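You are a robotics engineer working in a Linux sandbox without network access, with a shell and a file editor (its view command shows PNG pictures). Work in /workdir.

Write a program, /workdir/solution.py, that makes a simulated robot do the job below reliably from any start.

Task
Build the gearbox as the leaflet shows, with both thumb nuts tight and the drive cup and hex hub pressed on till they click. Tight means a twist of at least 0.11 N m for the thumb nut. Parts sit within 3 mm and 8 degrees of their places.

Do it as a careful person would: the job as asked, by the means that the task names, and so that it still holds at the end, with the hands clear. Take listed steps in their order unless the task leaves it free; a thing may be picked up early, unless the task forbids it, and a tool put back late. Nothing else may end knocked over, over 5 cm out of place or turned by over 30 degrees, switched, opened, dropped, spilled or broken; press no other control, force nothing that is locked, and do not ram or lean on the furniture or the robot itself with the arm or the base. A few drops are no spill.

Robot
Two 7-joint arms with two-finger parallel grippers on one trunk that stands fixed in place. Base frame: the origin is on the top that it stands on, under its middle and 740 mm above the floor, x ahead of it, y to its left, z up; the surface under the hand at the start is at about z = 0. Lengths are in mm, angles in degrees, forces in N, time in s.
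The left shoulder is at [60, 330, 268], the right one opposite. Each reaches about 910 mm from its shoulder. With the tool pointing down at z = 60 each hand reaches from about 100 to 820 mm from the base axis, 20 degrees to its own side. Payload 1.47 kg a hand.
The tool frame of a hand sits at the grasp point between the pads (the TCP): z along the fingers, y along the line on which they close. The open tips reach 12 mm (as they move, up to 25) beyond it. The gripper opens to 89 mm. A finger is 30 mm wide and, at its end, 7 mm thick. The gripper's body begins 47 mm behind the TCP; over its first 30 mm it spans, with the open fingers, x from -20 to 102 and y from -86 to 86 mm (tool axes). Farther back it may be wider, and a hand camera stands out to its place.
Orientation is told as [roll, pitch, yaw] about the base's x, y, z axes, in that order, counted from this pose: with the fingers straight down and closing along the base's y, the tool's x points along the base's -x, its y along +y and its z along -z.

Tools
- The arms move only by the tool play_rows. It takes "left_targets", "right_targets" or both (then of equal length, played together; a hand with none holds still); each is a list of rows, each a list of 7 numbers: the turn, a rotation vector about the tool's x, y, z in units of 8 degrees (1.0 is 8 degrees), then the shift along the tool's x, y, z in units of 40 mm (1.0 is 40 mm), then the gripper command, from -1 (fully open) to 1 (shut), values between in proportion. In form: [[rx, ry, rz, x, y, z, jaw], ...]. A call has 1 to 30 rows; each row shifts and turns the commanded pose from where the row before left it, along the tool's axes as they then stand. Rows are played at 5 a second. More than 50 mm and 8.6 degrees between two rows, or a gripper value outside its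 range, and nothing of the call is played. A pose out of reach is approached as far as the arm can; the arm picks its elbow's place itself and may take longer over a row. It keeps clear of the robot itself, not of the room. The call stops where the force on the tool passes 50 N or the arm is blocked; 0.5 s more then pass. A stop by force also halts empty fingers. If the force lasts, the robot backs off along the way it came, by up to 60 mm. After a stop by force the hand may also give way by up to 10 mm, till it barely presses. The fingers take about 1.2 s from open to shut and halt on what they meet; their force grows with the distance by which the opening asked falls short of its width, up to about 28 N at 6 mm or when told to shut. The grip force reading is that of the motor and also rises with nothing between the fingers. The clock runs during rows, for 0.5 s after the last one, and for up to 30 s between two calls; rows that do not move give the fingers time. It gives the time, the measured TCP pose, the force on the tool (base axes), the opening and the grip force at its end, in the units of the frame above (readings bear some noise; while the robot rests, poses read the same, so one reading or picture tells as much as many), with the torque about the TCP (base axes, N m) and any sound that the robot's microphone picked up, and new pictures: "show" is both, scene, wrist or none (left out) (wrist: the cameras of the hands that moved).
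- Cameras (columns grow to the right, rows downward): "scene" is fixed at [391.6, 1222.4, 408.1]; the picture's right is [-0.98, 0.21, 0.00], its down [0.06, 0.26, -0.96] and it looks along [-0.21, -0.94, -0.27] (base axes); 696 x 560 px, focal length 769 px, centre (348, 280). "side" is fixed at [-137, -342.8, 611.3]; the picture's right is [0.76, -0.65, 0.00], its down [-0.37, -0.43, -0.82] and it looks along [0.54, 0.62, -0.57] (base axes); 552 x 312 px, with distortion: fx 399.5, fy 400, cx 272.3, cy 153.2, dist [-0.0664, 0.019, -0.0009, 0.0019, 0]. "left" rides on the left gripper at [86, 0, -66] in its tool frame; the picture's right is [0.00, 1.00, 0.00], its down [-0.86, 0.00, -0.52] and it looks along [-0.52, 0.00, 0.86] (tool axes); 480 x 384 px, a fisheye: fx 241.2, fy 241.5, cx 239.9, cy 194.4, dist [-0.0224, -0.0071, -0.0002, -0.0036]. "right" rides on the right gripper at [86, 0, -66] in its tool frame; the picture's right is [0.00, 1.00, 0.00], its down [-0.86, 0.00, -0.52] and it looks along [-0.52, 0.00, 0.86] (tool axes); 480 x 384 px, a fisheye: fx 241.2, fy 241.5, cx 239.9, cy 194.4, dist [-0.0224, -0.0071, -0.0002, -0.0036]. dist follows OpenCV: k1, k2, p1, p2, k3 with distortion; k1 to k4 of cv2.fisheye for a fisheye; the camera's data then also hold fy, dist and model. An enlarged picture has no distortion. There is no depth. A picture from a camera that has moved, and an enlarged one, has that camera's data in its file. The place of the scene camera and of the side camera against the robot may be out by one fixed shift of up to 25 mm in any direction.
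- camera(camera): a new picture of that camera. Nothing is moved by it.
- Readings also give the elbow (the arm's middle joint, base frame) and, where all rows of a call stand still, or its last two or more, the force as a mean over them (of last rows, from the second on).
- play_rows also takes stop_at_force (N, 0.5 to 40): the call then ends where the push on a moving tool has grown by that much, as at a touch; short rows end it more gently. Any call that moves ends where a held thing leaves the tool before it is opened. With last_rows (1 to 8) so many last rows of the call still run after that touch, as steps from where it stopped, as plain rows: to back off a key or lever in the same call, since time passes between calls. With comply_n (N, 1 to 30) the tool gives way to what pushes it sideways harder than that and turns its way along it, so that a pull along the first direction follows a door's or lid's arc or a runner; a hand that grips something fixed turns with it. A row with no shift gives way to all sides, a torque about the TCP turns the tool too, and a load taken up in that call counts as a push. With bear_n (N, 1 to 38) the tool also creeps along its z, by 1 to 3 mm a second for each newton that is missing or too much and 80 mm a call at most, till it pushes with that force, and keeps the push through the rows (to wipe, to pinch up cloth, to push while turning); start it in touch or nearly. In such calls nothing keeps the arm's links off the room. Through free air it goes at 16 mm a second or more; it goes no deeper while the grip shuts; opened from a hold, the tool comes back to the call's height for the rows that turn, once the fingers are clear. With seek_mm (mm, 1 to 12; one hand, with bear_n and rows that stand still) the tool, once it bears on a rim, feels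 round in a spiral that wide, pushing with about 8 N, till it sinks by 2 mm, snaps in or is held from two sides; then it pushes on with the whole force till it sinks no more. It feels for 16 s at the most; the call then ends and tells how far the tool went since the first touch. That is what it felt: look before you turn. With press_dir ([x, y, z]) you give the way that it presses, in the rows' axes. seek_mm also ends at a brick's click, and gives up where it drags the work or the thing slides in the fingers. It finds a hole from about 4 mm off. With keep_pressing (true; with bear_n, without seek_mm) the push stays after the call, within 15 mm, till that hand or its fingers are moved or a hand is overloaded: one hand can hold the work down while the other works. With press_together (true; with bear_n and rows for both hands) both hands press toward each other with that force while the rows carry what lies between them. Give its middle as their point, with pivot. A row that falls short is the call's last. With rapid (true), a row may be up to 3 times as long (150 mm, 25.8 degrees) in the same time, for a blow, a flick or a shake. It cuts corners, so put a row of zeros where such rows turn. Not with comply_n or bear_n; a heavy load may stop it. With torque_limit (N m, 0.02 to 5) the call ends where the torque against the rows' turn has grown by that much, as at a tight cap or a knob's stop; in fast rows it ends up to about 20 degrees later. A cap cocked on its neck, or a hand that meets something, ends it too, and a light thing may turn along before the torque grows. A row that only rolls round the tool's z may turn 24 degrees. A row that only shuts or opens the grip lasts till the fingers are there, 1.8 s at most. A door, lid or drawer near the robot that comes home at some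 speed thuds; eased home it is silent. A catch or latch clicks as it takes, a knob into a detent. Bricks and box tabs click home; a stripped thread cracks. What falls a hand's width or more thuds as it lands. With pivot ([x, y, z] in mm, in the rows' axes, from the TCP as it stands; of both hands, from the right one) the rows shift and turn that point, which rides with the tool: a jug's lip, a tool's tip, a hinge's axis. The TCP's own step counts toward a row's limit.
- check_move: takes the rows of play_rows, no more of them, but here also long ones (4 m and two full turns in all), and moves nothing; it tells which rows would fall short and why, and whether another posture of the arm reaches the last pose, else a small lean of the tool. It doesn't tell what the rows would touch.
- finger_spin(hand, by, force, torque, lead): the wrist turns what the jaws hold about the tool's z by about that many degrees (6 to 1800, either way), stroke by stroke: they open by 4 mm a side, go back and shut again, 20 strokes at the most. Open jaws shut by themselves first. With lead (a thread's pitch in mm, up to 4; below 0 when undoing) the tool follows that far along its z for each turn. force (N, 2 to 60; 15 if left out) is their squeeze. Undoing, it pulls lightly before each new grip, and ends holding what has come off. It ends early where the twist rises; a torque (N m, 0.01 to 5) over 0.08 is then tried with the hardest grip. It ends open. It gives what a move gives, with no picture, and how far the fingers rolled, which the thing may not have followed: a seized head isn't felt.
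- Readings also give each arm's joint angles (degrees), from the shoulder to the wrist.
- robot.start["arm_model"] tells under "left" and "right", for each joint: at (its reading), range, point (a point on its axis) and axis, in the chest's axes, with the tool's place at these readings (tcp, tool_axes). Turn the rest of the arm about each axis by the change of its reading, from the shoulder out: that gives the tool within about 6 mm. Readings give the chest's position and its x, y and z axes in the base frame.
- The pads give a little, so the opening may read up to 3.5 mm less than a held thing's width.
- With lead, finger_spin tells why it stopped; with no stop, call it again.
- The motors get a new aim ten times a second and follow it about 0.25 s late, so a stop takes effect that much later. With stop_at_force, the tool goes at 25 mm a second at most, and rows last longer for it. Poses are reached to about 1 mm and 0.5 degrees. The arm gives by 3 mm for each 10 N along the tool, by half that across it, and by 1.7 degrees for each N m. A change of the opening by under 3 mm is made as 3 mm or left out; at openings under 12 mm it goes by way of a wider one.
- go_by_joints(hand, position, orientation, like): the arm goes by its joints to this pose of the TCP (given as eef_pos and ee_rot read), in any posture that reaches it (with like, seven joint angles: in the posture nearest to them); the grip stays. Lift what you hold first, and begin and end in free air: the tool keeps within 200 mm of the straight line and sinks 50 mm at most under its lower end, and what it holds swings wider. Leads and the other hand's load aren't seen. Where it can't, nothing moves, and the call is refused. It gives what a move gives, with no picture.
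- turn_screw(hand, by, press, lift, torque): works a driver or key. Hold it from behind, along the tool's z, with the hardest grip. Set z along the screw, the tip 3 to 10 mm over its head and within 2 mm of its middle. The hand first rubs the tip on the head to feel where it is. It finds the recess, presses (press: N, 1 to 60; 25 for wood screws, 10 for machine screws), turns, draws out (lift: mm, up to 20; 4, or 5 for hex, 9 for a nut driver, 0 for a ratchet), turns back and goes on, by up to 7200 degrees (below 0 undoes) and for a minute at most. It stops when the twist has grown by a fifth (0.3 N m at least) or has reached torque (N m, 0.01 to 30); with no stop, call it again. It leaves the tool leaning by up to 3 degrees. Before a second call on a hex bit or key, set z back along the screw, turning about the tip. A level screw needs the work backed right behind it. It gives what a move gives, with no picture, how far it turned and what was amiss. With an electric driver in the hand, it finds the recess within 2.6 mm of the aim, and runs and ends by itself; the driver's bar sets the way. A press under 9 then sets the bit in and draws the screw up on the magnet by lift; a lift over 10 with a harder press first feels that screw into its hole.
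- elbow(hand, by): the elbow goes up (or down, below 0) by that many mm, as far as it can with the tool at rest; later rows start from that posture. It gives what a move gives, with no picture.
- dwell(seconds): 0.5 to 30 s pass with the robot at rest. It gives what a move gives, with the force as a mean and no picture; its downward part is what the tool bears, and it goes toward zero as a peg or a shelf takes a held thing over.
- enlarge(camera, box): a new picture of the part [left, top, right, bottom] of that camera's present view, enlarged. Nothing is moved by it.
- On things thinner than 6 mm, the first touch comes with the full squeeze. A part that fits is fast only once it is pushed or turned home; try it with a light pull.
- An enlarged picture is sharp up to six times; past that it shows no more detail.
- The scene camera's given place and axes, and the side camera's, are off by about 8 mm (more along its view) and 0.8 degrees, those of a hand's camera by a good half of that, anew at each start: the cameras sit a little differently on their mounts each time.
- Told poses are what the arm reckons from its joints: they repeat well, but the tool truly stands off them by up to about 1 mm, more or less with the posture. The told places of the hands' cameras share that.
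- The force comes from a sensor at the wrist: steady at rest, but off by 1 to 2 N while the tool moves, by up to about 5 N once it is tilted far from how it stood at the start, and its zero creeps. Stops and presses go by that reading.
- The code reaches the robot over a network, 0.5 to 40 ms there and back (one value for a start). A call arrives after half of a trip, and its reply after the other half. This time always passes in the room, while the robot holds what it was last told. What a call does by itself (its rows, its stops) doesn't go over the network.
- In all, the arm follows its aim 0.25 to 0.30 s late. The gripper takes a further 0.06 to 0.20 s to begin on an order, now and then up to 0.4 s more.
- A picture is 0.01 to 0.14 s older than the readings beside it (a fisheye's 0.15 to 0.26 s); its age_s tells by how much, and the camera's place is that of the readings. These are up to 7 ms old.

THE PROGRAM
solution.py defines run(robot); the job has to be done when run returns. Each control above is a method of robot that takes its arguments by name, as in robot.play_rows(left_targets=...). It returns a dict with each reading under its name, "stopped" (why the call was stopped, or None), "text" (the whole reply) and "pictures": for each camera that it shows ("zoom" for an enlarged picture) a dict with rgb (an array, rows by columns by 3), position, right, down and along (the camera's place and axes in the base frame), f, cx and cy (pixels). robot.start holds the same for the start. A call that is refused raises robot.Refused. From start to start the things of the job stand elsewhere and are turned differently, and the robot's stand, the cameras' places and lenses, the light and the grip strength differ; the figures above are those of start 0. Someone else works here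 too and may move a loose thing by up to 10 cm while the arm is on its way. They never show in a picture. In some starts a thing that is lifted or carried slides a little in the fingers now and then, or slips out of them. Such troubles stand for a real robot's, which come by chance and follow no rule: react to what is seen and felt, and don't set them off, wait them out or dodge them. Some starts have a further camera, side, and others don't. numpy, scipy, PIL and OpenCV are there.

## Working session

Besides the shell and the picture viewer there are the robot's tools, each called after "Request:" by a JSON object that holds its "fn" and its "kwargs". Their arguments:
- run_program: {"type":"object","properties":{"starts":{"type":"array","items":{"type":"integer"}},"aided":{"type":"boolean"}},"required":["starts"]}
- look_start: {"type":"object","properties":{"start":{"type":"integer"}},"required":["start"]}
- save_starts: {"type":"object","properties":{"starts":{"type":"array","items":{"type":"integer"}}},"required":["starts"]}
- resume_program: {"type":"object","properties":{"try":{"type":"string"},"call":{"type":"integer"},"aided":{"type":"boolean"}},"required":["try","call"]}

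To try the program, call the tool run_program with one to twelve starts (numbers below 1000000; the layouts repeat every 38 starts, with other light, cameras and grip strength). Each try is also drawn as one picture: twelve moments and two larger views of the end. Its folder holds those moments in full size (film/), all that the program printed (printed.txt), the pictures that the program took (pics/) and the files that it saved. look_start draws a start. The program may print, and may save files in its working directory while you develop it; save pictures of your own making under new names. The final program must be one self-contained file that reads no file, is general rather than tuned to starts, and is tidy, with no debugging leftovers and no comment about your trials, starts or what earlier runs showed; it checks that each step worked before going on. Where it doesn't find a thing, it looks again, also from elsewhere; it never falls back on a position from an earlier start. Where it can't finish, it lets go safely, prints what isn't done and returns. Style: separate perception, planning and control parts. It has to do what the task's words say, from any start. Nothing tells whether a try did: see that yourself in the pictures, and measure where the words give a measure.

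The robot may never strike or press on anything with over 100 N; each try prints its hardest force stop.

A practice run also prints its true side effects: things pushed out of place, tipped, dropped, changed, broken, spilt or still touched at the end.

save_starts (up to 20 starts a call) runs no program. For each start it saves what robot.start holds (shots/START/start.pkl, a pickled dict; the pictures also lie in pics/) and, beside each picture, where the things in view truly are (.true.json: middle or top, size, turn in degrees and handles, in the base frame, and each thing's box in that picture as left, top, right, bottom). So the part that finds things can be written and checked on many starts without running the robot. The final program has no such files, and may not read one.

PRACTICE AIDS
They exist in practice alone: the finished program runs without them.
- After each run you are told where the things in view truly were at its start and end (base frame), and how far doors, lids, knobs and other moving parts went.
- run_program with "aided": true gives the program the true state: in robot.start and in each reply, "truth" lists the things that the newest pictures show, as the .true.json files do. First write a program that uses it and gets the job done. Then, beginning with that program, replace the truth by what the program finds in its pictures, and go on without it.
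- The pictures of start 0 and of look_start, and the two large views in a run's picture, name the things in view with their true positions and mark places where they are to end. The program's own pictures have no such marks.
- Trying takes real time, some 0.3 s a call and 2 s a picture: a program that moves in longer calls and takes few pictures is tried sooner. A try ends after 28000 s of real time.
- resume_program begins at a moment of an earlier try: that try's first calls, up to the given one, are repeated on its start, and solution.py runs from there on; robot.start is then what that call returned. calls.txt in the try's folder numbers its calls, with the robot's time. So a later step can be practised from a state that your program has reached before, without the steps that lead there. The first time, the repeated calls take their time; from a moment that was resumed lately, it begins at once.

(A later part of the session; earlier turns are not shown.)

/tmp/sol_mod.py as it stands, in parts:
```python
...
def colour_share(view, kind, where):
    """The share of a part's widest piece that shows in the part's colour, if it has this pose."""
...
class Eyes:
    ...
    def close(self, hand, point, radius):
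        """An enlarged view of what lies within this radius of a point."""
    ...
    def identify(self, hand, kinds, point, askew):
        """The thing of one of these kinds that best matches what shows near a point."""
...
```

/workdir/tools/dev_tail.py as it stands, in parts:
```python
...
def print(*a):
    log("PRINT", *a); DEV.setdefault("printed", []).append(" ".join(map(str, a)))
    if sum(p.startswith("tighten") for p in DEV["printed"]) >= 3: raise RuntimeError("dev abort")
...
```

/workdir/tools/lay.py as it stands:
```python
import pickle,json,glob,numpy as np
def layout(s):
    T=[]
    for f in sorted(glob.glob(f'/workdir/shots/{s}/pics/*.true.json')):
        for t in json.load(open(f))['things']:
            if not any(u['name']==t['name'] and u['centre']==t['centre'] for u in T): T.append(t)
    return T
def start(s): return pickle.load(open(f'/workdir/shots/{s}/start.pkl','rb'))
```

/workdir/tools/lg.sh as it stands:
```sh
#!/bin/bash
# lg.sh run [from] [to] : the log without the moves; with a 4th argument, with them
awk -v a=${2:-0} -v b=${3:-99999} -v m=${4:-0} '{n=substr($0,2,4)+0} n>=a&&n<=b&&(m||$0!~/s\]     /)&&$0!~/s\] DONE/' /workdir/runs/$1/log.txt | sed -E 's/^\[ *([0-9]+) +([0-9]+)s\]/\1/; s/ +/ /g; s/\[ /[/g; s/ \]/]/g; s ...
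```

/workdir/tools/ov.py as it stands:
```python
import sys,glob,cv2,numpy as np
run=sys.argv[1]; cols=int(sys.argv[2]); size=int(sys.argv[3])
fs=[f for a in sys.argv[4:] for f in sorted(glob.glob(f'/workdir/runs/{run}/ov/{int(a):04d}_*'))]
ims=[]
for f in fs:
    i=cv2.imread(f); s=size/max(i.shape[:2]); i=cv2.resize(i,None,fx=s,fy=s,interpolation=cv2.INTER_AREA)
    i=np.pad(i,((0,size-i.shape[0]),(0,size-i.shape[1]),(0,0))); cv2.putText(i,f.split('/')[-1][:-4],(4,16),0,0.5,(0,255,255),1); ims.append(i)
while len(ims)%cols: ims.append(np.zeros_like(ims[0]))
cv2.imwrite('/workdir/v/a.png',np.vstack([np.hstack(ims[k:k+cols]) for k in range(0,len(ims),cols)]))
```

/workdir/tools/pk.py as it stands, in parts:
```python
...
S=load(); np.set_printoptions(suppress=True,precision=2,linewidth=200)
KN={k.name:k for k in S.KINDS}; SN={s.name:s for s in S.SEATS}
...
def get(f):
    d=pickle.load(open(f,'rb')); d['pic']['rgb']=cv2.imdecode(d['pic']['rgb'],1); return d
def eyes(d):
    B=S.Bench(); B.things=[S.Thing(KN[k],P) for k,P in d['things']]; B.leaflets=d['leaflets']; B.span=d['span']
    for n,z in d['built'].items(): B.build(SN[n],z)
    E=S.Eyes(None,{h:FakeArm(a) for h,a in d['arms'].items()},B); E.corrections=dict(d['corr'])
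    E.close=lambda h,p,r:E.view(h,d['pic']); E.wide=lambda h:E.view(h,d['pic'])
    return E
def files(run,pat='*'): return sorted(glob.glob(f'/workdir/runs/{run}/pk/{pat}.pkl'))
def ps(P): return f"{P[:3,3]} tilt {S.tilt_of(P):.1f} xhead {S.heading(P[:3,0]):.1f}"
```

```bash
cd /workdir; grep -n "STEP fit the drive cup" runs/033_start126/log.txt; tools/lg.sh 033_start126 0 60 | head -70; echo ...; tools/lg.sh 033_start126 370 400 1 | head -50
```

```text
393:[ 380   776s] STEP fit the drive cup
2 STEP find the kit
9 leaflets [array([522.8, 529.3]), array([532.3, -236.7])]
10 leaflets [array([522.8, 529.3]), array([535.4, -236.6])]
12 identify base l [134.3 41.1] 0.54 [125.1 29.4 -2.9] t0.2 h84.4 cpu 1
18 measure base r 0.73 [124.9 32.8 0.6] t0.4 h84.3 moved [-0.2 3.4 3.5]
21 measure base r 0.62 [118.7 32.0 3.5] t0.1 h83.9 moved [-6.5 2.6 6.5]
24 measure base r 0.66 [122.6 36.3 2.5] t0.5 h83.8 moved [-2.6 6.8 5.4]
24 calibration [1.31, 1.74, 3.65, -0.05, -0.21, -0.1] [121.1 32.7 0.1] t0.0 h84.0 miss 1.4
24 calibration [1.26, 1.73, 3.64, -0.05, -0.2, -0.09] [121.1 32.7 0.1] t0.0 h84.0 miss 1.3
24 calibration [1.27, 1.73, 3.64, -0.05, -0.2, -0.09] [121.1 32.7 0.1] t0.0 h84.0 miss 1.3
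30 measure base l 0.67 [124.3 31.3 -4.5] t0.2 h84.2 moved [3.1 -1.4 -4.6]
33 measure base l 0.65 [115.1 32.1 -1.7] t0.3 h84.4 moved [-6.0 -0.6 -1.8]
36 measure base l 0.66 [118.9 30.3 -6.3] t0.2 h84.2 moved [-2.2 -2.4 -6.4]
36 calibration [-1.68, 4.94, -2.83, -0.06, -0.06, 0.11] [120.0 32.0 0.2] t0.0 h84.3 miss 2.6
36 calibration [-1.66, 4.92, -2.8, -0.06, -0.06, 0.09] [120.0 32.0 0.2] t0.0 h84.3 miss 2.4
36 calibration [-1.66, 4.92, -2.79, -0.06, -0.06, 0.09] [120.0 32.0 0.2] t0.0 h84.3 miss 2.4
39 leaflets [array([522.8, 529.3]), array([535.4, -236.6])]
41 identify cover l [435.1 -62.] 0.68 [439.8 -66.2 0.4] t0.8 h98.4 cpu 1
42 identify gear rack l [243.6 -353.2] 0.72 [243.5 -357.1 0.2] t1.1 h90.3 cpu 0
43 identify bearing rack l [312.0 463.8] 0.42 [292.4 487.4 0.1] t1.0 h91.7 cpu 0
44 identify bearing rack l [255.3 10.3] 0.84 [257.1 19.4 3.3] t0.4 h90.0 cpu 0
45 identify output gear l [411.7 -368.8] 0.75 [413.5 -357.7 0.1] t0.2 h7.9 cpu 1
46 identify cluster gear l [349.1 -75.7] 0.67 [351.2 -73.7 0.1] t0.1 h4.7 cpu 1
47 identify input gear l [421.4 -447.] 0.11 - cpu 0
48 identify input gear l [202.5 -181.2] 0.74 [204.5 -181.7 0.] t0.1 h3.6 cpu 0
49 identify drive cup l [97.0 -423.6] 0.38 - cpu 0
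50 identify drive cup l [118.5 -407.9] 0.70 [96.1 -420.6 8.] t90.3 h17.2 cpu 0
51 identify thumb nut l [261.2 -177.3] 0.74 [261.7 -176.3 -0.] t0.4 h0.0 cpu 0
52 identify thumb nut l [421.4 -447.] 0.75 [420.8 -446.1 -0.] t0.2 h0.0 cpu 0
53 identify hex hub l [433.2 -38.5] 0.19 - cpu 0
54 identify hex hub l [442.9 -105.] 0.41 [466.6 -96.8 40.8] t88.6 h177.6 cpu 0
55 identify hex hub l [437.1 -71.7] 0.19 - cpu 0
56 identify hex hub l [274.9 530.3] 0.55 [299.7 540.4 8.4] t90.0 h-157.2 cpu 0
57 identify bearing l [272.9 -24.8] 0.79 [272.8 -24.5 6.1] t0.1 h-0.0 cpu 0
58 identify bearing l [272.9 18.2] 0.76 [276.5 19.0 13.] t0.0 h0.0 cpu 0
59 identify bearing l [272.9 63.1] 0.74 [276.7 61.0 13.] t0.1 h0.0 cpu 0
60 identify bearing l [227.9 -24.8] 0.77 [230.0 -24.4 6.1] t0.1 h-0.0 cpu 1
...
370 play_ l 6 [233.3 -22.4 115.6] [0.0 0.1 44.8] w 21.1 F [-0.7 0.3 -0.1] Tz 0.02 2s 
371 go_by l [399.9 85.7 146.5] [0.4 0.1 44.8] w 21.1 F [-0.5 0.3 0.2] Tz 0.03 1s 
373 load bearing 0.85 raw/used [0.1 -0.2 0.3] [0.0 -0.1 0.3] 0.2
374 measure base l 0.70 [383.1 58.8 0.2] t0.2 h59.6 moved [-0.1 0.2 0.1]
375 play_ l 12 {'saf': 4.0} [398.6 85.9 92.8] [0.3 0.0 44.7] w 21.1 F [-0.7 0.3 0.] Tz 0.02 5s 
376 play_ l 13 {'saf': 4.0} [398.3 85.9 68.2] [0.4 0.0 44.7] w 21.1 F [-0.5 0.3 0.1] Tz 0.02 9s 
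376 lower OUT bearing in the cover True foot 39.8
377 play_ l 1 [398.3 85.9 68.2] [0.4 0.0 44.7] w 29.5 F [-0.7 0.4 0.2] Tz 0.03 2s 
378 play_ l 6 [397.7 86.1 142.4] [0.3 0.0 44.7] w 29.5 F [-0.7 0.4 0.] Tz 0.02 1s 
379 measure base l 0.72 [383.2 58.8 0.2] t0.2 h59.5 moved [0.1 -0.0 -0.1]
380 seated OUT bearing in the cover 37.72 0.83 [-0.0 -0.2 37.7] t0.1
380 STEP fit the drive cup
381 go_by l [442.1 410.4 250.1] [0.6 0.2 142.4] w 29.5 F [-0.3 0.3 0.1] Tz 0.03 10s 
382 go_by l [224.6 615.7 350.] [0.0 -0.2 -120.1] w 29.5 F [-0.6 0.2 0.] Tz 0.02 2s 
384 go_by r [154.4 -433.1 101.7] [0.2 -17.9 160.] w 21.6 F [0.7 0.0 0.6] Tz 0.02 2s 
386 measure drive cup r 0.64 [98.6 -418.2 8.] t90.0 h16.9 moved [2.5 2.4 -0.1]
386 PRINT fit the drive cup: the drive cup was hemmed in
387 go_by r [119.0 -462.7 102.5] [-0.3 -18.1 99.8] w 21.6 F [0.7 0.1 0.1] Tz 0.04 12s 
389 measure drive cup r 0.70 [98.5 -418.6 7.7] t89.5 h17.3 moved [-0.1 -0.3 -0.2]
389 PRINT fit the drive cup: neither hand can get at the drive cup
390 go_by r [157.0 -431.7 102.4] [0.0 -17.9 160.1] w 21.6 F [0.3 -0.1 0.5] Tz 0.01 10s 
392 measure drive cup r 0.68 [98.4 -418.0 8.] t90.1 h16.4 moved [-0.2 0.6 0.3]
392 PRINT fit the drive cup: neither hand can get at the drive cup
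393 go_by r [119.0 -463.0 103.] [-0.4 -18.1 99.8] w 21.6 F [0.9 0.3 -0.1] Tz 0.04 12s 
395 measure drive cup r 0.71 [98.6 -418.1 7.8] t89.3 h15.9 moved [0.2 -0.1 -0.3]
395 PRINT fit the drive cup: neither hand can get at the drive cup
396 go_by r [157.4 -431.7 102.7] [0.0 -17.8 160.4] w 21.6 F [0.4 0.0 0.5] Tz 0.01 16s 
398 measure drive cup r 0.69 [98.6 -418.2 8.] t90.1 h16.8 moved [0.0 -0.1 0.2]
398 PRINT fit the drive cup: neither hand can get at the drive cup
399 go_by r [118.7 -462.9 102.6] [-0.1 -17.9 99.8] w 21.6 F [0.9 0.3 -0.1] Tz 0.05 10s 
```

```bash
cd /workdir && tools/lg.sh 033_start146 | grep -n "PRINT" | head -5; n=$(grep "STEP fit the OUT thumb" runs/033_start146/log.txt | cut -c2-5); tools/lg.sh 033_start146 $n $((n+60)) 1 | head -70
```

```text
47:78 PRINT the IN bearing in the base did not go in
121:255 PRINT fit the OUT thumb nut: the fingers met something on the way to the thumb nut
127:293 PRINT fit the OUT thumb nut: the thumb nut looks different each time
133:323 PRINT fit the OUT thumb nut: the thumb nut looks different each time
136:332 PRINT fit the OUT thumb nut: the fingers met something on the way to the thumb nut
246 seated IN thumb nut 47.49 0.70 [0.2 0.9 47.5] t0.2
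246 STEP fit the OUT thumb nut
247 play_ l 1 [224.7 615.6 349.9] [0.1 -0.1 -119.8] w 30.0 F [0.3 -0.3 -0.2] Tz -0.01 1s 
248 go_by r [493.3 -159.6 267.3] [-15.7 21.6 -141.9] w 18.8 F [-0.4 0.3 0.3] Tz -0.03 2s 
249 go_by r [312.7 -542.1 350.3] [-0.1 -0.1 139.8] w 18.8 F [-0.2 0.1 0.] Tz 0.0 2s 
251 go_by l [476.1 96.9 285.8] [41.9 44.9 149.4] w 30.0 F [0.3 -0.1 0.] Tz -0.05 2s 
252 go_by l [106.4 -158.2 102.8] [0.3 59.6 75.4] w 30.0 F [-0.2 -0.4 0.4] Tz -0.01 2s 
254 measure thumb nut l 0.73 [84.0 -246.0 0.] t0.1 h-78.7 moved [2.7 3.9 -0.1]
254 close_on the thumb nut left [87.2 -234.3 29.9] lean 60 cost 7.2
255 play_ l 26 {'saf': 5} [87.2 -232.5 32.6] [0.4 60.1 75.5] w 30.0 F [0.0 -0.4 -0.3] Tz -0.02 5s 
255 PRINT fit the OUT thumb nut: the fingers met something on the way to the thumb nut
256 play_ l 1 [88.3 -232.6 32.4] [0.4 60.1 75.5] w 36.8 F [0.1 -0.3 -0.4] Tz -0.03 1s 
257 play_ l 9 [109.5 -152.9 107.2] [0.4 60.1 75.6] w 36.8 F [-0.2 -0.3 -0.2] Tz 0.0 2s 
258 play_ r 1 [312.5 -542.1 350.3] [0.0 -0.2 140.] w 24.8 F [-0.3 0.4 0.1] Tz 0.0 2s 
259 go_by l [473.2 100.9 285.4] [41.2 44.5 149.] w 36.8 F [0.1 -0.4 0.] Tz -0.03 3s 
260 go_by l [224.3 615.7 350.4] [-0.1 0.1 -119.9] w 36.8 F [-0.2 -0.3 0.] Tz -0.01 2s 
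262 go_by r [131.4 -163.5 102.4] [-0.1 60.0 59.9] w 24.8 F [-0.2 -0.1 0.] Tz 0.02 3s 
264 measure thumb nut r 0.73 [83.5 -248.5 0.1] t0.0 h-90.0 moved [-0.5 -2.6 0.]
265 play_ l 1 [224.8 615.4 350.3] [-0.1 0.1 -120.] w 30.0 F [0.0 -0.3 0.2] Tz -0.01 1s 
266 go_by r [313.1 -542.1 350.1] [0.0 0.0 139.9] w 24.8 F [-0.4 0.4 0.1] Tz 0.0 4s 
268 go_by l [475.5 98.0 285.1] [41.8 44.8 149.4] w 30.0 F [-0.1 -0.4 0.2] Tz 0.0 3s 
269 go_by l [107.6 -156.5 102.5] [-0.4 59.8 74.8] w 30.0 F [-0.1 -0.3 0.1] Tz -0.02 2s 
271 measure thumb nut l 0.63 [84.2 -245.2 2.8] t4.8 h-170.6 moved [0.7 3.4 2.7]
272 play_ r 1 [313.0 -542.1 350.] [0.0 -0.1 140.] w 30.0 F [-0.4 0.5 0.2] Tz 0.0 2s 
273 go_by l [474.0 97.8 284.6] [41.1 44.9 148.6] w 30.0 F [-0.1 -0.5 -0.1] Tz 0.01 2s 
274 go_by l [224.9 616.1 350.2] [0.1 0.0 -119.8] w 30.0 F [0.0 -0.5 0.1] Tz 0.0 2s 
276 go_by r [321.8 -244.1 214.3] [0.8 -17.4 -162.9] w 30.0 F [-0.4 0.3 0.1] Tz 0.02 2s 
277 go_by r [101.6 -161.5 109.9] [1.9 -34.8 -105.7] w 30.0 F [-0.1 0.2 0.] Tz 0.01 2s 
279 measure thumb nut r 0.72 [83.5 -247.9 -0.1] t0.3 h93.9 moved [-0.7 -2.8 -2.9]
280 go_by r [322.4 -244.4 214.1] [0.6 -17.4 -162.9] w 30.0 F [-0.4 0.3 0.1] Tz 0.02 3s 
281 go_by r [312.4 -542.5 350.5] [-0.2 0.2 139.9] w 30.0 F [-0.3 0.3 0.2] Tz 0.0 3s 
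283 go_by l [475.1 97.7 285.3] [41.6 44.7 149.3] w 30.0 F [0.1 -0.3 0.3] Tz -0.03 2s 
284 go_by l [107.9 -156.2 102.] [0.2 59.7 75.3] w 30.0 F [0.1 -0.2 0.] Tz -0.03 2s 
286 measure thumb nut l 0.72 [84.2 -246.0 0.] t0.1 h-74.1 moved [0.7 1.9 0.2]
287 play_ r 1 [312.7 -542.1 350.] [-0.1 0.1 140.1] w 24.8 F [-0.3 0.3 0.3] Tz -0.01 1s 
288 go_by l [474.8 98.6 284.2] [41.2 44.8 149.] w 30.0 F [0.2 -0.2 0.2] Tz -0.03 2s 
289 go_by l [224.4 615.6 350.7] [0.0 -0.1 -119.9] w 30.0 F [0.2 -0.2 0.2] Tz -0.01 3s 
291 go_by r [131.6 -164.4 102.7] [-0.1 60.0 60.] w 24.8 F [-0.1 -0.2 0.] Tz 0.0 3s 
293 measure thumb nut r 0.72 [83.6 -248.3 0.] t0.1 h-73.8 moved [-0.6 -2.3 0.]
293 PRINT fit the OUT thumb nut: the thumb nut looks different each time
294 go_by r [312.7 -542.7 350.3] [-0.2 -0.1 139.9] w 24.8 F [-0.3 0.2 0.2] Tz 0.0 4s 
296 go_by l [474.8 97.3 285.5] [41.7 44.9 149.1] w 30.0 F [-0.2 -0.4 0.] Tz 0.02 2s 
297 go_by l [107.5 -156.6 102.] [0.1 60.0 75.2] w 30.0 F [-0.3 -0.3 0.] Tz 0.01 2s 
299 measure thumb nut l 0.74 [84.0 -245.8 0.] t0.1 h-128.4 moved [0.4 2.5 -0.]
300 go_by l [474.1 97.2 284.] [41.3 44.6 149.] w 30.0 F [-0.1 -0.4 0.1] Tz 0.01 4s 
301 go_by l [225.9 615.7 350.] [0.0 -0.1 -120.] w 30.0 F [-0.1 -0.3 0.1] Tz -0.01 3s 
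303 go_by r [130.8 -163.7 102.1] [0.4 59.8 60.4] w 24.8 F [0.1 -0.2 0.] Tz -0.03 5s 
305 measure thumb nut r 0.71 [83.4 -248.4 0.] t0.0 h-88.9 moved [-0.6 -2.6 0.]
306 go_by r [312.2 -542.9 349.8] [-0.1 -0.1 140.1] w 24.8 F [-0.1 0.2 0.3] Tz -0.01 4s 
```

```bash
cd /workdir && tools/lg.sh 033_start126 60 110 | head -40; python tools/ov.py 033_start126 3 420 43 56 54; python - <<'E'
import sys; sys.path.insert(0,'/workdir/tools')
from lay import *
kit={'gearbox base','gearbox cover','input gear','cluster gear','output gear','thumb nut','drive cup','hex hub','skate bearing','bearing rack','gear rack'}
o=[]
for n in range(38):
    T=layout(n); ys=[t['centre'][1] for t in T if t['name'] in kit]; D=[(t['centre'][1],t['name']) for t in T if t['name'] not in kit and t['name']!='leaflet']
    up=[d for d in D if d[0]>max(ys)]
    o.append(f"{n}:{min(ys):.0f}..{max(ys):.0f}={max(ys)-min(ys):.0f}"+(f"+{min(up)[0]-max(ys):.0f}" if up else ''))
print(' '.join(o))
E
```

```text
60 identify bearing l [227.9 -24.8] 0.77 [230.0 -24.4 6.1] t0.1 h-0.0 cpu 1
61 identify bearing l [227.9 18.2] 0.73 [230.3 18.3 6.1] t0.0 h-0.0 cpu 1
62 identify bearing l [229.9 63.1] 0.73 [234.6 61.1 13.] t0.1 h0.0 cpu 1
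62 STEP bring the base within both hands' reach
68 measure base l 0.64 [120.3 31.8 0.4] t0.2 h84.3 moved [0.2 -0.2 0.2]
68 close_on the base left [123.0 58.6 24.2] lean 0 cost 3.4
78 measure base l 0.65 [380.5 59.1 0.7] t0.4 h60.1 moved [0.4 -0.3 0.1]
81 measure base l 0.65 [380.5 59.2 0.2] t0.2 h60.1 moved [0.0 0.1 -0.5]
84 measure base l 0.67 [381.0 60.0 0.1] t0.2 h60.2 moved [0.5 0.9 -0.5]
87 measure base l 0.67 [380.7 59.5 -0.] t0.2 h59.9 moved [0.2 0.5 -0.7]
87 calibration [-0.69, 4.65, -2.21, -0.16, -0.27, 0.01] [380.7 59.3 -0.] t0.0 h60.0 miss 1.4
87 calibration [-0.73, 4.63, -2.16, -0.16, -0.25, 0.01] [380.7 59.3 -0.] t0.0 h60.0 miss 1.3
87 calibration [-0.74, 4.63, -2.15, -0.16, -0.25, 0.01] [380.7 59.3 -0.] t0.0 h60.0 miss 1.3
94 measure base r 0.70 [381.8 59.8 -0.2] t0.1 h59.7 moved [1.1 0.5 -0.2]
97 measure base r 0.66 [382.4 59.5 -0.3] t0.2 h59.5 moved [1.7 0.2 -0.2]
100 measure base r 0.68 [381.8 59.9 -0.] t0.0 h59.7 moved [1.0 0.6 0.]
100 calibration [0.03, 1.69, 3.25, -0.06, 0.05, -0.06] [381.9 59.6 0.] t0.0 h59.8 miss 0.9
100 calibration [0.04, 1.69, 3.25, -0.06, 0.05, -0.06] [381.9 59.6 0.] t0.0 h59.7 miss 0.9
100 calibration [0.04, 1.69, 3.25, -0.06, 0.05, -0.06] [381.9 59.6 0.] t0.0 h59.7 miss 0.9
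100 STEP fit the IN bearing in the base
104 measure bearing rack r 0.61 [254.6 20.2 0.2] t0.6 h89.6 moved [-2.5 0.8 -3.]
105 measure bearing r 0.88 [276.9 61.6 12.9] t0.1 h177.2 moved [0.2 0.6 -0.]
105 close_on the bearing right [276.9 61.6 40.9] lean 0 cost 0.5
0:-24..492=516+273 1:-211..396=607 2:-498..100=598 3:-275..297=572 4:-260..206=466 5:-478..82=560 6:-432..87=519 7:-587..-28=559 8:-331..232=563 9:-327..136=463 10:-239..330=569 11:-537..-41=496 12:-508..62=570 13:43..573=530+207 14:-518..-8=510 15:-339..232=571 16:32..555=523+225 17:-542..-89=453 18:137..570=433 19:-316..233=549 20:-313..351=664 21:-587..-7=580 22:-94..503=597+262 23:-46..441=487+139 24:36..561=525 25:-214..278=492 26:-500..-19=481 27:-578..-10=568 28:-170..394=564 29:-39..574=613+206 30:-336..311=647 31:-10..592=602 32:-248..362=610+118 33:-69..496=565 34:-583..-88=495 35:-248..255=503 36:-451..152=603 37:-243..242=485
```

View /workdir/v/a.png

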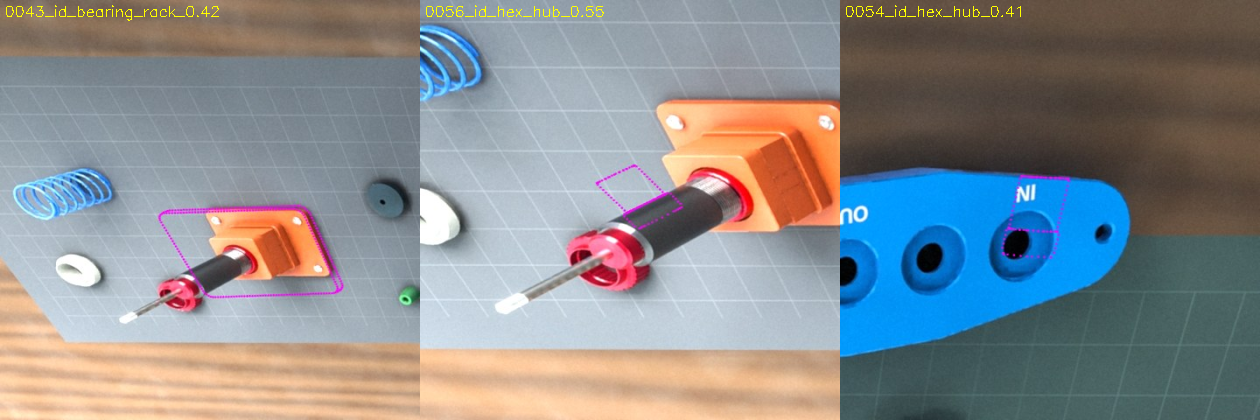

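```bash
cd /workdir && cat tools/pk.py; grep -n "def colour_share" -A22 src/*.py; grep -n "def score\|def fit_shape\|def recognise" -A32 src/20_view.py | head -130
```

```text
import sys; sys.path.insert(0,'/workdir/tools')
from vis import *
S=load(); np.set_printoptions(suppress=True,precision=2,linewidth=200)
KN={k.name:k for k in S.KINDS}; SN={s.name:s for s in S.SEATS}
class FakeArm:
    def __init__(s,d):
        s.tool,s.joints,s.width=d['tool'],d['joints'],d['width']
        s.load=d['load'] and S.Load(KN[d['load'][0]],KN[d['load'][0]],S.Hold(d['load'][1],d['load'][2]))
    shapes=S.Arm.shapes
def get(f):
    d=pickle.load(open(f,'rb')); d['pic']['rgb']=cv2.imdecode(d['pic']['rgb'],1); return d
def eyes(d):
    B=S.Bench(); B.things=[S.Thing(KN[k],P) for k,P in d['things']]; B.leaflets=d['leaflets']; B.span=d['span']
    for n,z in d['built'].items(): B.build(SN[n],z)
    E=S.Eyes(None,{h:FakeArm(a) for h,a in d['arms'].items()},B); E.corrections=dict(d['corr'])
    E.close=lambda h,p,r:E.view(h,d['pic']); E.wide=lambda h:E.view(h,d['pic'])
    return E
def files(run,pat='*'): return sorted(glob.glob(f'/workdir/runs/{run}/pk/{pat}.pkl'))
def ps(P): return f"{P[:3,3]} tilt {S.tilt_of(P):.1f} xhead {S.heading(P[:3,0]):.1f}"
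src/20_view.py:157:def colour_share(view, kind, where):
src/20_view.py-158-    """The share of a part's widest piece that shows in the part's colour, if it has this pose."""
src/20_view.py-159-    solid = max(kind.plain.solids, key=lambda solid: solid.radius ** 2 * (solid.top - solid.foot))
src/20_view.py-160-    inner = np.array([solid.rim(solid.foot + share * (solid.top - solid.foot), 0.3 * solid.radius)[:, :3]
src/20_view.py-161-                      for share in (0.2, 0.5, 0.8)])
src/20_view.py-162-    rgb = view.sample(view.project(apply(where, inner)))
src/20_view.py-163-    return float(kind.colour.likeness(rgb, np.median(view.rgb.mean(axis=2))).mean())
src/20_view.py-164-
src/20_view.py-165-
src/20_view.py-166-def best_of(fits):
src/20_view.py-167-    return max(fits, key=lambda fit: fit.score)
src/20_view.py-168-
src/20_view.py-169-
src/20_view.py-170-def sweep(view, shape, guesses, reach, cell, blockers, plane):
src/20_view.py-171-    """Slides each guessed pose over a plane to where its edges match best; the best come first."""
src/20_view.py-172-    shrink = min(1.0, round(1 / (cell * view.scale_at(apply(guesses[0], shape.middle))), 2))
src/20_view.py-173-    maps = view.edge_maps(shrink)
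src/20_view.py-174-    steps = np.arange(-int(reach / cell / 1.2), reach / cell / 1.2) * cell * 1.2
src/20_view.py-175-    slides = np.stack(np.meshgrid(steps, steps), axis=-1).reshape(-1, 2)
src/20_view.py-176-    slides = slides[np.hypot(*slides.T) <= reach] @ plane
src/20_view.py-177-    moves = (slides @ view.pose[:3, :3]).astype(np.float32)
src/20_view.py-178-    every = max(2, int(shape.size / 9))
src/20_view.py-179-    fits = []
127:def fit_shape(view, shape, guess, doubt, blockers, spins=False):
128-    """Moves a guessed pose till the shape's edges lie on those of the picture."""
129-    frame = pose(apply(guess, shape.middle), doubt.axes)
130-    rest, camera = inverse(frame) @ guess, inverse(view.pose) @ frame
131-    prior = doubt.information(guess[:3, 2] * spins)
132-    change, score = np.zeros(6), 0.0
133-    for reach in (1.1, 0.7, 0.5, 0.3, 0.2, 0.15):
134-        points, pixels, normals = drawn_edges(view, shape, camera @ nudge(change) @ rest, blockers)
135-        if len(points) < 25:
136-            return Fit(guess, 0.0)
137-        points = apply(rest, points)
138-        width = max(1.2, reach * view.scale_at(frame[:3, 3]))
139-        offset, worth = nearest_edges(view, pixels, normals, width)
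140-
141-        def misses(six):
142-            moved = view.pixels(apply(camera @ nudge(six), points))
143-            return np.sum((moved - pixels) * normals, axis=1) - offset
144-
145-        slopes = np.column_stack([(misses(change + 0.01 * e) + offset) / 0.01 for e in np.eye(6)])
146-        matched = change
147-        for _ in range(5):
148-            now = slopes @ (change - matched) - offset
149-            weight = worth / (1 + (now / (0.6 * width)) ** 2) ** 2 / (2.5 * width) ** 2
150-            normal = slopes.T @ (slopes * weight[:, None]) + prior
151-            change = change - np.linalg.solve(normal, slopes.T @ (weight * now) + prior @ change)
152-        score = float(np.mean(worth * np.exp(-0.5 * (misses(change) / (0.8 * width)) ** 2)))
153-    shown = len(points) / max(1, len(drawn_edges(view, shape, camera @ nudge(change) @ rest)[0]))
154-    return Fit(frame @ nudge(change) @ rest, score * min(1.0, shown / 0.4))
155-
156-
157-def colour_share(view, kind, where):
158-    """The share of a part's widest piece that shows in the part's colour, if it has this pose."""
159-    solid = max(kind.plain.solids, key=lambda solid: solid.radius ** 2 * (solid.top - solid.foot))
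--
205:def recognise(view, kind, guesses, reach, doubt, blockers):
206-    """The best fit of a part within reach of any guess, along the first two axes of the doubt."""
207-    plane = doubt.axes.T[:2]
208-    roughs = sweep(view, kind.plain, guesses, reach, np.clip(kind.shape.size / 30, 0.6, 1.5), blockers, plane)
209-    detailed = kind.round and kind.period > 0
210-    if detailed:
211-        phases = [turn("z", angle) for angle in np.arange(0, kind.period, min(kind.period / 3, 20))]
212-        roughs = [fit for rough in rivals(kind, roughs, 8, 0)
213-                  for fit in sweep(view, kind.shape, [rough.pose @ phase for phase in phases], 4.0, 0.5,
214-                                   blockers, plane)[:1]]
215-        roughs.sort(key=lambda fit: -fit.score)
216-    fits = [fit_shape(view, kind.shape, rough.pose, doubt, blockers, detailed)
217-            for rough in list(rivals(kind, roughs, 3, 4 if detailed else 15))[:5]]
218-    return best_of(fits + [Fit(guesses[0], 0.0)])
219-
220-
221-def orientations(kind, tilts):
222-    """The tilts and yaws at which to try a part."""
223-    if not kind.round:
224-        return [(0, yaw) for yaw in np.arange(0, kind.period or 360, 4)]
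225-    return [(tilt, yaw) for tilt in tilts for yaw in (range(0, 360, 12) if tilt % 180 else (0,))]
226-
227-
```

```bash
cd /workdir && cat > /tmp/r1.py <<'E'
import sys; sys.path.insert(0,'/workdir/tools')
from pk import *
for f in files('033_start126','005[46]_id'):
    d=get(f); E=eyes(d); t=E.identify(d['hand'],[S.HUB],d['point'],False); v=E.close(d['hand'],0,0)
    print(f[-12:],t.score,ps(t.pose),'colour',S.colour_share(v,S.HUB,t.pose),'median',np.median(v.rgb.mean(axis=2)))
# colour share of all noted small things in earlier runs, from the logs' fits
import re,collections
out=collections.defaultdict(list)
for f in sorted(glob.glob('/workdir/runs/0[23][3567]_*/pk/*_me.pkl'))+sorted(glob.glob('/workdir/runs/033_*/pk/*_id.pkl')):
    d=get(f)
    k=KN[d['kind']]
    if 'was' in d and k.round:
        E=eyes(d); out[k.name].append(round(S.colour_share(E.close(d['hand'],0,0),k,d['was']),2))
for k,v in out.items(): print(k,sorted(v)[:12],len(v),np.median(v))
E
python /tmp/r1.py; grep -h "identify" runs/0[23]*/log.txt | awk '{for(i=1;i<=NF;i++) if($i ~ /^0\.[0-9][0-9]$/ && $(i-1) ~ /\]$/){s=$i; break}; if(s>0.4&&s<0.66) print}' | sed -E 's/^\[[^]]*\]//; s/ +/ /g' | sort | cut -c1-100 | awk 'NR<70'
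```

```text
/0054_id.pkl 0.40869381657618226 [466.64 -96.81  40.78] tilt 88.6 xhead -93.7 colour 0.0 median 68.666664
/0056_id.pkl 0.5492500130792748 [299.68 540.38   8.43] tilt 90.0 xhead -68.5 colour 0.0 median 152.66667
bearing [0.0, 0.0, 0.07, 0.09, 0.13, 0.15, 0.15, 0.15, 0.16, 0.16, 0.16, 0.17] 50 0.245
input gear [0.71, 0.88, 0.9, 0.92, 0.93, 0.94, 0.98] 7 0.92
cluster gear [0.95, 0.95, 0.96, 1.0, 1.0, 1.0, 1.0, 1.0, 1.0] 9 1.0
output gear [0.88, 0.91, 0.91, 0.91, 0.91, 0.91, 0.91, 0.93, 0.94] 9 0.91
thumb nut [0.08, 0.19, 0.56, 0.58, 0.6, 0.61, 0.61, 0.61, 0.61, 0.61, 0.62, 0.63] 35 0.64
drive cup [0.62, 0.8, 0.81, 0.82, 0.82, 0.82, 0.82, 0.82, 0.83, 0.83, 0.83, 0.84] 21 0.83
hex hub [0.0, 0.53, 0.66] 3 0.53
 identify base l [ 321.9 -218.6 10. ] 0.65 [ 320.5 -191.5 1.3] tilt 0.7 zhead -46 xhead -88.0 cpu 0.
 identify base l [ 321.9 -218.6] 0.65 [ 320.6 -191.5 1.3] t0.8 h-88.0 cpu 1
 identify base l [134.3 41.1] 0.54 [125.1 29.4 -2.9] t0.2 h84.4 cpu 1
 identify base l [224.2 -90.2] 0.64 [222.3 -93.4 0.4] t1.1 h-170.6 cpu 1
 identify base l [273. 84.6] 0.62 [275.4 90.8 1.1] t0.7 h-114.8 cpu 1
 identify base l [274.9 96.3] 0.63 [279.1 104.5 -0.2] t0.4 h-115.4 cpu 1
 identify base l [294.5 128.2] 0.63 [300.4 129.9 -2.1] t0.7 h-151.3 cpu 1
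 identify base l [304.3 198.8] 0.65 [311. 204.9 1.8] t0.5 h-138.6 cpu 1
 identify base l [306.2 235.4] 0.63 [301.3 238.3 -7.7] t0.7 h-76.6 cpu 1
 identify base l [411.8 -53.9 10. ] 0.62 [409.1 -59.6 -5.7] tilt 0.9 zhead -67 xhead -16.8 cpu 0.9
 identify base l [411.8 -54.4] 0.63 [409.1 -60.1 -6.3] t0.8 h-16.7 cpu 1
 identify bearing l [ 254.6 -214.8] 0.53 [ 273.1 -176. 20.4] t91.0 h166.3 cpu 1
 identify bearing l [228. 400.1] 0.61 [233.2 397.5 13. ] t0.1 h0.0 cpu 1
 identify bearing l [249.5 458.8] 0.64 [254.2 452.8 13. ] t0.0 h0.0 cpu 0
 identify bearing r [290.5 -59.5] 0.64 [292.3 -66.4 22.2] t93.3 h77.4 cpu 1
 identify bearing rack l [149.7 198.1] 0.64 [138.7 203.8 0.2] t0.4 h91.6 cpu 0
 identify bearing rack l [312. 463.8] 0.42 [292.4 487.4 0.1] t1.0 h91.7 cpu 0
 identify bearing rack r [ 245.6 -352.2 10. ] 0.52 [ 230.8 -333. 0. ] tilt 0.6 zhead 155 xhead 90.4 
 identify bearing rack r [161.6 132. ] 0.63 [150. 136.7 -0.2] t0.3 h102.4 cpu 0
 identify bearing rack r [189. 128.3] 0.62 [180.5 128.1 0.1] t0.7 h79.9 cpu 0
 identify bearing rack r [335.6 84.8] 0.63 [329.2 90.3 0. ] t0.9 h107.0 cpu 0
 identify bearing rack r [345.3 29.2] 0.63 [338.8 31.8 0.4] t0.9 h89.0 cpu 0
 identify cluster gear l [ 408. -119.4] 0.65 [ 409.4 -115.1 0.1] t0.1 h1.3 cpu 1
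 identify cluster gear l [ 5.1 147.3] 0.63 [ 9.8 144.2 0. ] t0.3 h2.1 cpu 1
 identify cluster gear l [ 7.1 149.9] 0.61 [ 12.2 146.4 -0. ] t0.3 h1.6 cpu 1
 identify cluster gear l [390.3 161.6] 0.59 [391.5 162.1 0.2] t0.2 h8.2 cpu 1
 identify cluster gear r [ 294.4 -143.5] 0.63 [ 290. -140.9 2.3] t26.4 h-32.6 cpu 1
 identify cluster gear r [ 445.1 -363.9] 0.64 [ 444.4 -365. 1.7] t26.1 h89.7 cpu 1
 identify cluster gear r [ 476.3 -112.5] 0.64 [ 476.4 -112.5 0. ] t0.3 h4.2 cpu 1
 identify drive cup l [ 32.5 -140.1] 0.63 [ 32.1 -132.1 7.9] t90.0 h-93.8 cpu 0
 identify drive cup l [ 413.1 -180.2] 0.62 [ 410.6 -173.7 7.7] t90.0 h-61.5 cpu 1
 identify drive cup l [378.7 58.4] 0.56 [387. 54.9 7.9] t90.4 h166.9 cpu 0
 identify drive cup l [448.8 -44.9] 0.48 [440.7 -48.1 7.8] t90.0 h7.3 cpu 0
 identify drive cup l [458.6 -44.9] 0.62 [440.1 -49.3 5.2] t91.5 h5.4 cpu 0
 identify drive cup r [ 249.5 -228.8] 0.54 [ 250.6 -244.7 3.9] t87.6 h105.3 cpu 1
 identify drive cup r [ 273.1 -100.5] 0.64 [264.1 -98.6 7.8] t90.0 h-13.3 cpu 1
 identify drive cup r [ 40.5 -133.8] 0.63 [ 36.7 -128.1 7.8] t90.0 h-94.1 cpu 1
 identify drive cup r [ 75.6 -73.2] 0.55 [ 88.6 -58.7 7.7] t89.7 h-130.5 cpu 0
 identify drive cup r [ 89.3 -61.5] 0.56 [ 88.6 -58.8 7.7] t89.6 h-130.6 cpu 1
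 identify drive cup r [374.7 -42.2] 0.55 [365.4 -40.8 7.7] t89.9 h-10.0 cpu 0
 identify gear rack l [145.9 29.4] 0.63 [145.6 8.9 0.1] t0.3 h86.6 cpu 1
 identify hex hub l [ 442.9 -105. ] 0.41 [466.6 -96.8 40.8] t88.6 h177.6 cpu 0
 identify hex hub l [274.9 530.3] 0.55 [299.7 540.4 8.4] t90.0 h-157.2 cpu 0
 identify hex hub l [281. 711.1] 0.41 [284. 721. 7.9] t88.0 h-156.3 cpu 0
 identify hex hub r [ 138.1 -191.7] 0.65 [ 132.4 -204. 8. ] t88.3 h84.3 cpu 1
 identify hex hub r [341.5 167.4] 0.46 [353.4 193. 7.9] t88.0 h-168.7 cpu 1
 identify hex hub r [368.7 7.5] 0.62 [369.7 33.2 7.8] t87.8 h-94.3 cpu 1
 identify hex hub r [369.7 393. ] 0.47 [360. 387.6 7.9] t88.0 h-30.8 cpu 1
 identify hex hub r [372.8 -98.9] 0.63 [361.9 -79.8 8. ] t88.4 h-74.9 cpu 0
 identify hex hub r [401.9 2.6] 0.65 [392.4 16.4 7.9] t88.1 h-38.2 cpu 0
 identify hex hub r [437. -59.5] 0.42 [437.1 -63.6 10. ] t0.9 h-4.8 cpu 1
 identify hex hub r [460.7 378.3] 0.46 [470.5 380.8 7.8] t88.0 h167.7 cpu 0
 identify input gear l [81.3 36.5] 0.64 [79.9 35.5 -0. ] t0.3 h0.3 cpu 0
 identify input gear l [83.3 33.9] 0.62 [78.8 33.7 0. ] t0.3 h0.7 cpu 0
 identify output gear l [407.9 245.7] 0.65 [406.3 245.6 0. ] t0.1 h8.5 cpu 0
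 identify thumb nut l [274.9 669.9] 0.44 [264.2 679.3 8.7] t90.0 h25.7 cpu 0
 identify thumb nut r [ 386.2 -168.9] 0.65 [ 386.5 -169.9 0. ] t0.0 h0.0 cpu 0
```

```bash
cd /workdir && tools/lg.sh 033_start146 324 345 1 | cut -c1-150; tools/lg.sh 033_start146 66 92 1 | cut -c1-150
```

```text
324 play_ r 1 [312.8 -541.9 349.6] [-0.1 -0.1 140.] w 30.0 F [-0.2 0.3 0.5] Tz 0.0 2s 
325 go_by l [475.9 97.6 283.9] [41.1 44.9 148.6] w 30.0 F [-0.4 -0.3 0.4] Tz 0.04 3s 
326 go_by l [224.8 616.1 349.5] [0.4 -0.2 -119.8] w 30.0 F [0.0 -0.4 0.3] Tz 0.0 2s 
328 go_by r [322.4 -245.1 213.] [0.6 -18.0 -162.8] w 30.0 F [-0.2 0.4 0.5] Tz 0.02 2s 
329 go_by r [102.4 -162.0 110.5] [1.8 -35.2 -105.7] w 30.0 F [-0.3 -0.1 0.4] Tz 0.02 2s 
331 measure thumb nut r 0.55 [85.3 -241.8 2.9] t2.4 h-175.8 moved [1.3 3.4 0.]
331 close_on the thumb nut right [85.7 -240.5 33.6] lean 32 cost 2.9
332 play_ r 29 {'saf': 5} [86.0 -237.7 36.3] [0.8 -32.3 -120.4] w 30.0 F [-0.1 0.1 0.3] Tz 0.01 5s ["right hand out of reach, approached as far as the
332 PRINT fit the OUT thumb nut: the fingers met something on the way to the thumb nut
333 play_ r 1 [86.0 -237.7 36.3] [0.8 -32.3 -120.4] w 36.8 F [-0.3 -0.1 0.2] Tz 0.01 2s 
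334 play_ r 9 [126.7 -166.2 110.9] [0.8 -32.3 -120.4] w 36.8 F [-0.1 -0.1 0.2] Tz -0.01 2s 
335 go_by r [329.8 -266.4 215.7] [-0.5 -16.4 -169.8] w 36.8 F [-0.3 0.0 0.4] Tz 0.0 3s 
336 go_by r [312.8 -542.4 350.2] [0.0 0.0 139.8] w 36.8 F [-0.3 0.2 0.4] Tz 0.0 2s 
338 go_by l [244.0 645.6 459.4] [0.2 -0.2 -120.] w 30.0 F [0.1 -0.3 0.] Tz -0.01 1s 
339 go_by l [677.4 373.4 391.9] [-51.6 -28.0 107.2] w 30.0 F [-0.2 -0.3 0.5] Tz 0.01 3s 
340 go_by l [108.7 -161.5 106.3] [0.0 -32.5 -104.9] w 30.0 F [-0.2 -0.6 -0.1] Tz -0.02 3s 
342 measure thumb nut l 0.53 [86.2 -238.4 3.5] t2.4 h-175.8 moved [0.9 3.4 0.5]
342 close_on the thumb nut left [89.1 -227.1 30.1] lean 32 cost 3.5
343 play_ l 27 {'saf': 5} [88.7 -228.0 30.2] [0.0 -32.5 -104.9] w 30.0 F [0.1 -0.5 0.1] Tz -0.03 6s 
344 play_ l 1 [88.6 -227.7 30.1] [0.0 -32.5 -104.9] w 0.0 F [-0.1 -0.4 0.4] Tz -0.01 1s 
344 PRINT fit the OUT thumb nut: the fingers shut to 0.0 mm on the thumb nut
345 play_ l 1 [88.5 -227.7 30.] [0.0 -32.5 -104.9] w 16.0 F [-0.1 -0.5 -0.1] Tz -0.02 2s 
66 measure bearing rack r 0.67 [150.7 173.9 -0.1] t0.4 h54.0 moved [0.3 0.1 -0.2]
67 measure bearing r 0.84 [192.3 195.0 12.9] t0.3 h101.3 moved [0.1 -0.6 -0.1]
67 close_on the bearing right [204.1 195.0 40.8] lean 0 cost 2.3
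68 play_ r 17 {'saf': 5} [204.0 195.6 40.7] [-0.1 0.2 180.] w 34.4 F [0.1 0.2 0.] Tz 0.0 3s 
69 play_ r 1 [205.1 195.3 40.4] [-0.1 0.2 180.] w 22.0 F [0.0 0.1 -0.1] Tz 0.0 1s 
70 play_ r 6 [205.0 194.7 115.9] [-0.1 0.2 180.] w 22.0 F [0.2 0.0 -0.4] Tz 0.0 1s 
71 go_by r [354.7 232.9 112.1] [-0.2 -0.2 -150.1] w 22.0 F [0.0 0.1 -0.1] Tz 0.0 2s 
73 load bearing 0.87 raw/used [-0.3 -0.0 -0.2] [-0.0 -0.0 -0.4] 0.1
74 measure base r 0.67 [319.6 203.3 0.1] t0.2 h-138.9 moved [-0.5 -1.2 0.1]
75 play_ r 16 {'saf': 4.0} [353.8 231.2 40.9] [-0.2 -0.1 -150.2] w 22.0 F [0.2 0.1 -0.1] Tz 0.0 3s 
76 play_ r 4 {'saf': 4.0} [354.2 231.7 36.7] [-0.2 -0.2 -150.2] w 22.0 F [0.2 0.0 -0.1] Tz 0.0 1s stopped in row 4 (right hand): FORCE; the 
77 play_ r 3 {'saf': 6.0} [354.1 231.3 36.4] [-0.3 0.1 -149.7] w 22.0 F [-1.3 -0.3 4.5] Tz -0.02 2s 
78 play_ r 1 {'saf': 8.0} [354.1 231.3 36.4] [-0.3 0.1 -149.7] w 22.0 F [-1.4 -0.2 4.5] Tz -0.03 1s 
78 lower IN bearing in the base False foot 9.3
78 PRINT the IN bearing in the base did not go in
79 play_ r 6 [354.0 229.9 112.4] [-0.3 0.1 -149.7] w 22.0 F [0.1 0.2 0.] Tz 0.01 1s 
80 go_by r [331.8 230.5 112.1] [0.1 0.1 -30.1] w 22.0 F [-0.1 -0.2 -0.4] Tz 0.0 3s 
82 load bearing 0.87 raw/used [0.3 0.2 0.3] [0.0 0.1 0.5] 0.0
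83 measure base r 0.67 [320.0 203.7 0.2] t0.1 h-138.5 moved [0.5 0.3 0.]
84 play_ r 16 {'saf': 4.0} [332.3 230.7 40.8] [0.1 0.0 -30.2] w 22.0 F [0.1 -0.1 0.] Tz 0.0 3s 
85 play_ r 4 {'saf': 4.0} [332.2 230.2 36.1] [0.1 0.0 -30.2] w 22.0 F [0.1 -0.3 0.6] Tz 0.0 1s stopped in row 4 (right hand): FORCE; the 
85 lower IN bearing in the base True foot 8.5
86 play_ r 1 [332.2 230.2 36.] [0.1 0.1 -30.2] w 28.8 F [-0.1 0.0 -0.1] Tz 0.0 2s 
87 play_ r 6 [331.7 231.0 111.] [-0.2 0.0 -30.1] w 28.8 F [0.0 0.0 0.] Tz 0.0 1s 
88 measure base r 0.70 [319.7 203.4 0.] t0.1 h-138.4 moved [-0.4 -0.3 -0.2]
89 seated IN bearing in the base 5.03 0.87 [0.0 0.0 5.] t0.5
89 STEP fit the middle bearing in the base
90 play_ r 1 [331.7 230.9 110.7] [-0.2 0.0 -30.1] w 33.6 F [0.0 -0.1 0.1] Tz 0.0 1s 
91 go_by r [167.3 161.6 116.1] [0.0 0.2 -119.7] w 33.6 F [0.1 0.0 0.] Tz 0.0 2s 
```

```bash
cd /workdir && python tools/ov.py 033_start146 4 350 254 271 331 342; tools/lg.sh 033_start146 306 323 | cut -c1-150; tools/lg.sh 033_start146 345 365 | cut -c1-150
```

```text
311 measure thumb nut l 0.69 [83.9 -245.8 0.] t0.1 h-166.7 moved [0.5 2.6 -0.]
317 measure thumb nut r 0.73 [83.6 -248.4 0.1] t0.1 h-89.8 moved [-0.4 -2.6 0.]
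323 measure thumb nut l 0.62 [84.0 -245.2 2.9] t5.4 h-175.8 moved [0.4 3.2 2.8]
323 PRINT fit the OUT thumb nut: the thumb nut looks different each time
355 measure thumb nut r 0.78 [81.6 -253.4 -0.1] t0.2 h79.2 moved [-4.5 -15.1 -3.5]
356 measure thumb nut r 0.54 [81.6 -252.4 0.6] t3.4 h-65.8 moved [-0.1 1.1 0.7]
359 measure thumb nut r 0.71 [81.1 -253.3 -0.1] t0.1 h111.4 moved [-0.4 -1.0 -0.7]
359 PRINT fit the OUT thumb nut: neither hand can get at the thumb nut
362 measure thumb nut r 0.67 [81.1 -253.1 -0.1] t0.2 h-144.9 moved [-0.0 0.2 -0.]
362 PRINT fit the OUT thumb nut: neither hand can get at the thumb nut
365 measure thumb nut r 0.72 [81.1 -253.6 -0.] t0.2 h-89.3 moved [-0.1 -0.5 0.]
365 PRINT fit the OUT thumb nut: neither hand can get at the thumb nut
```

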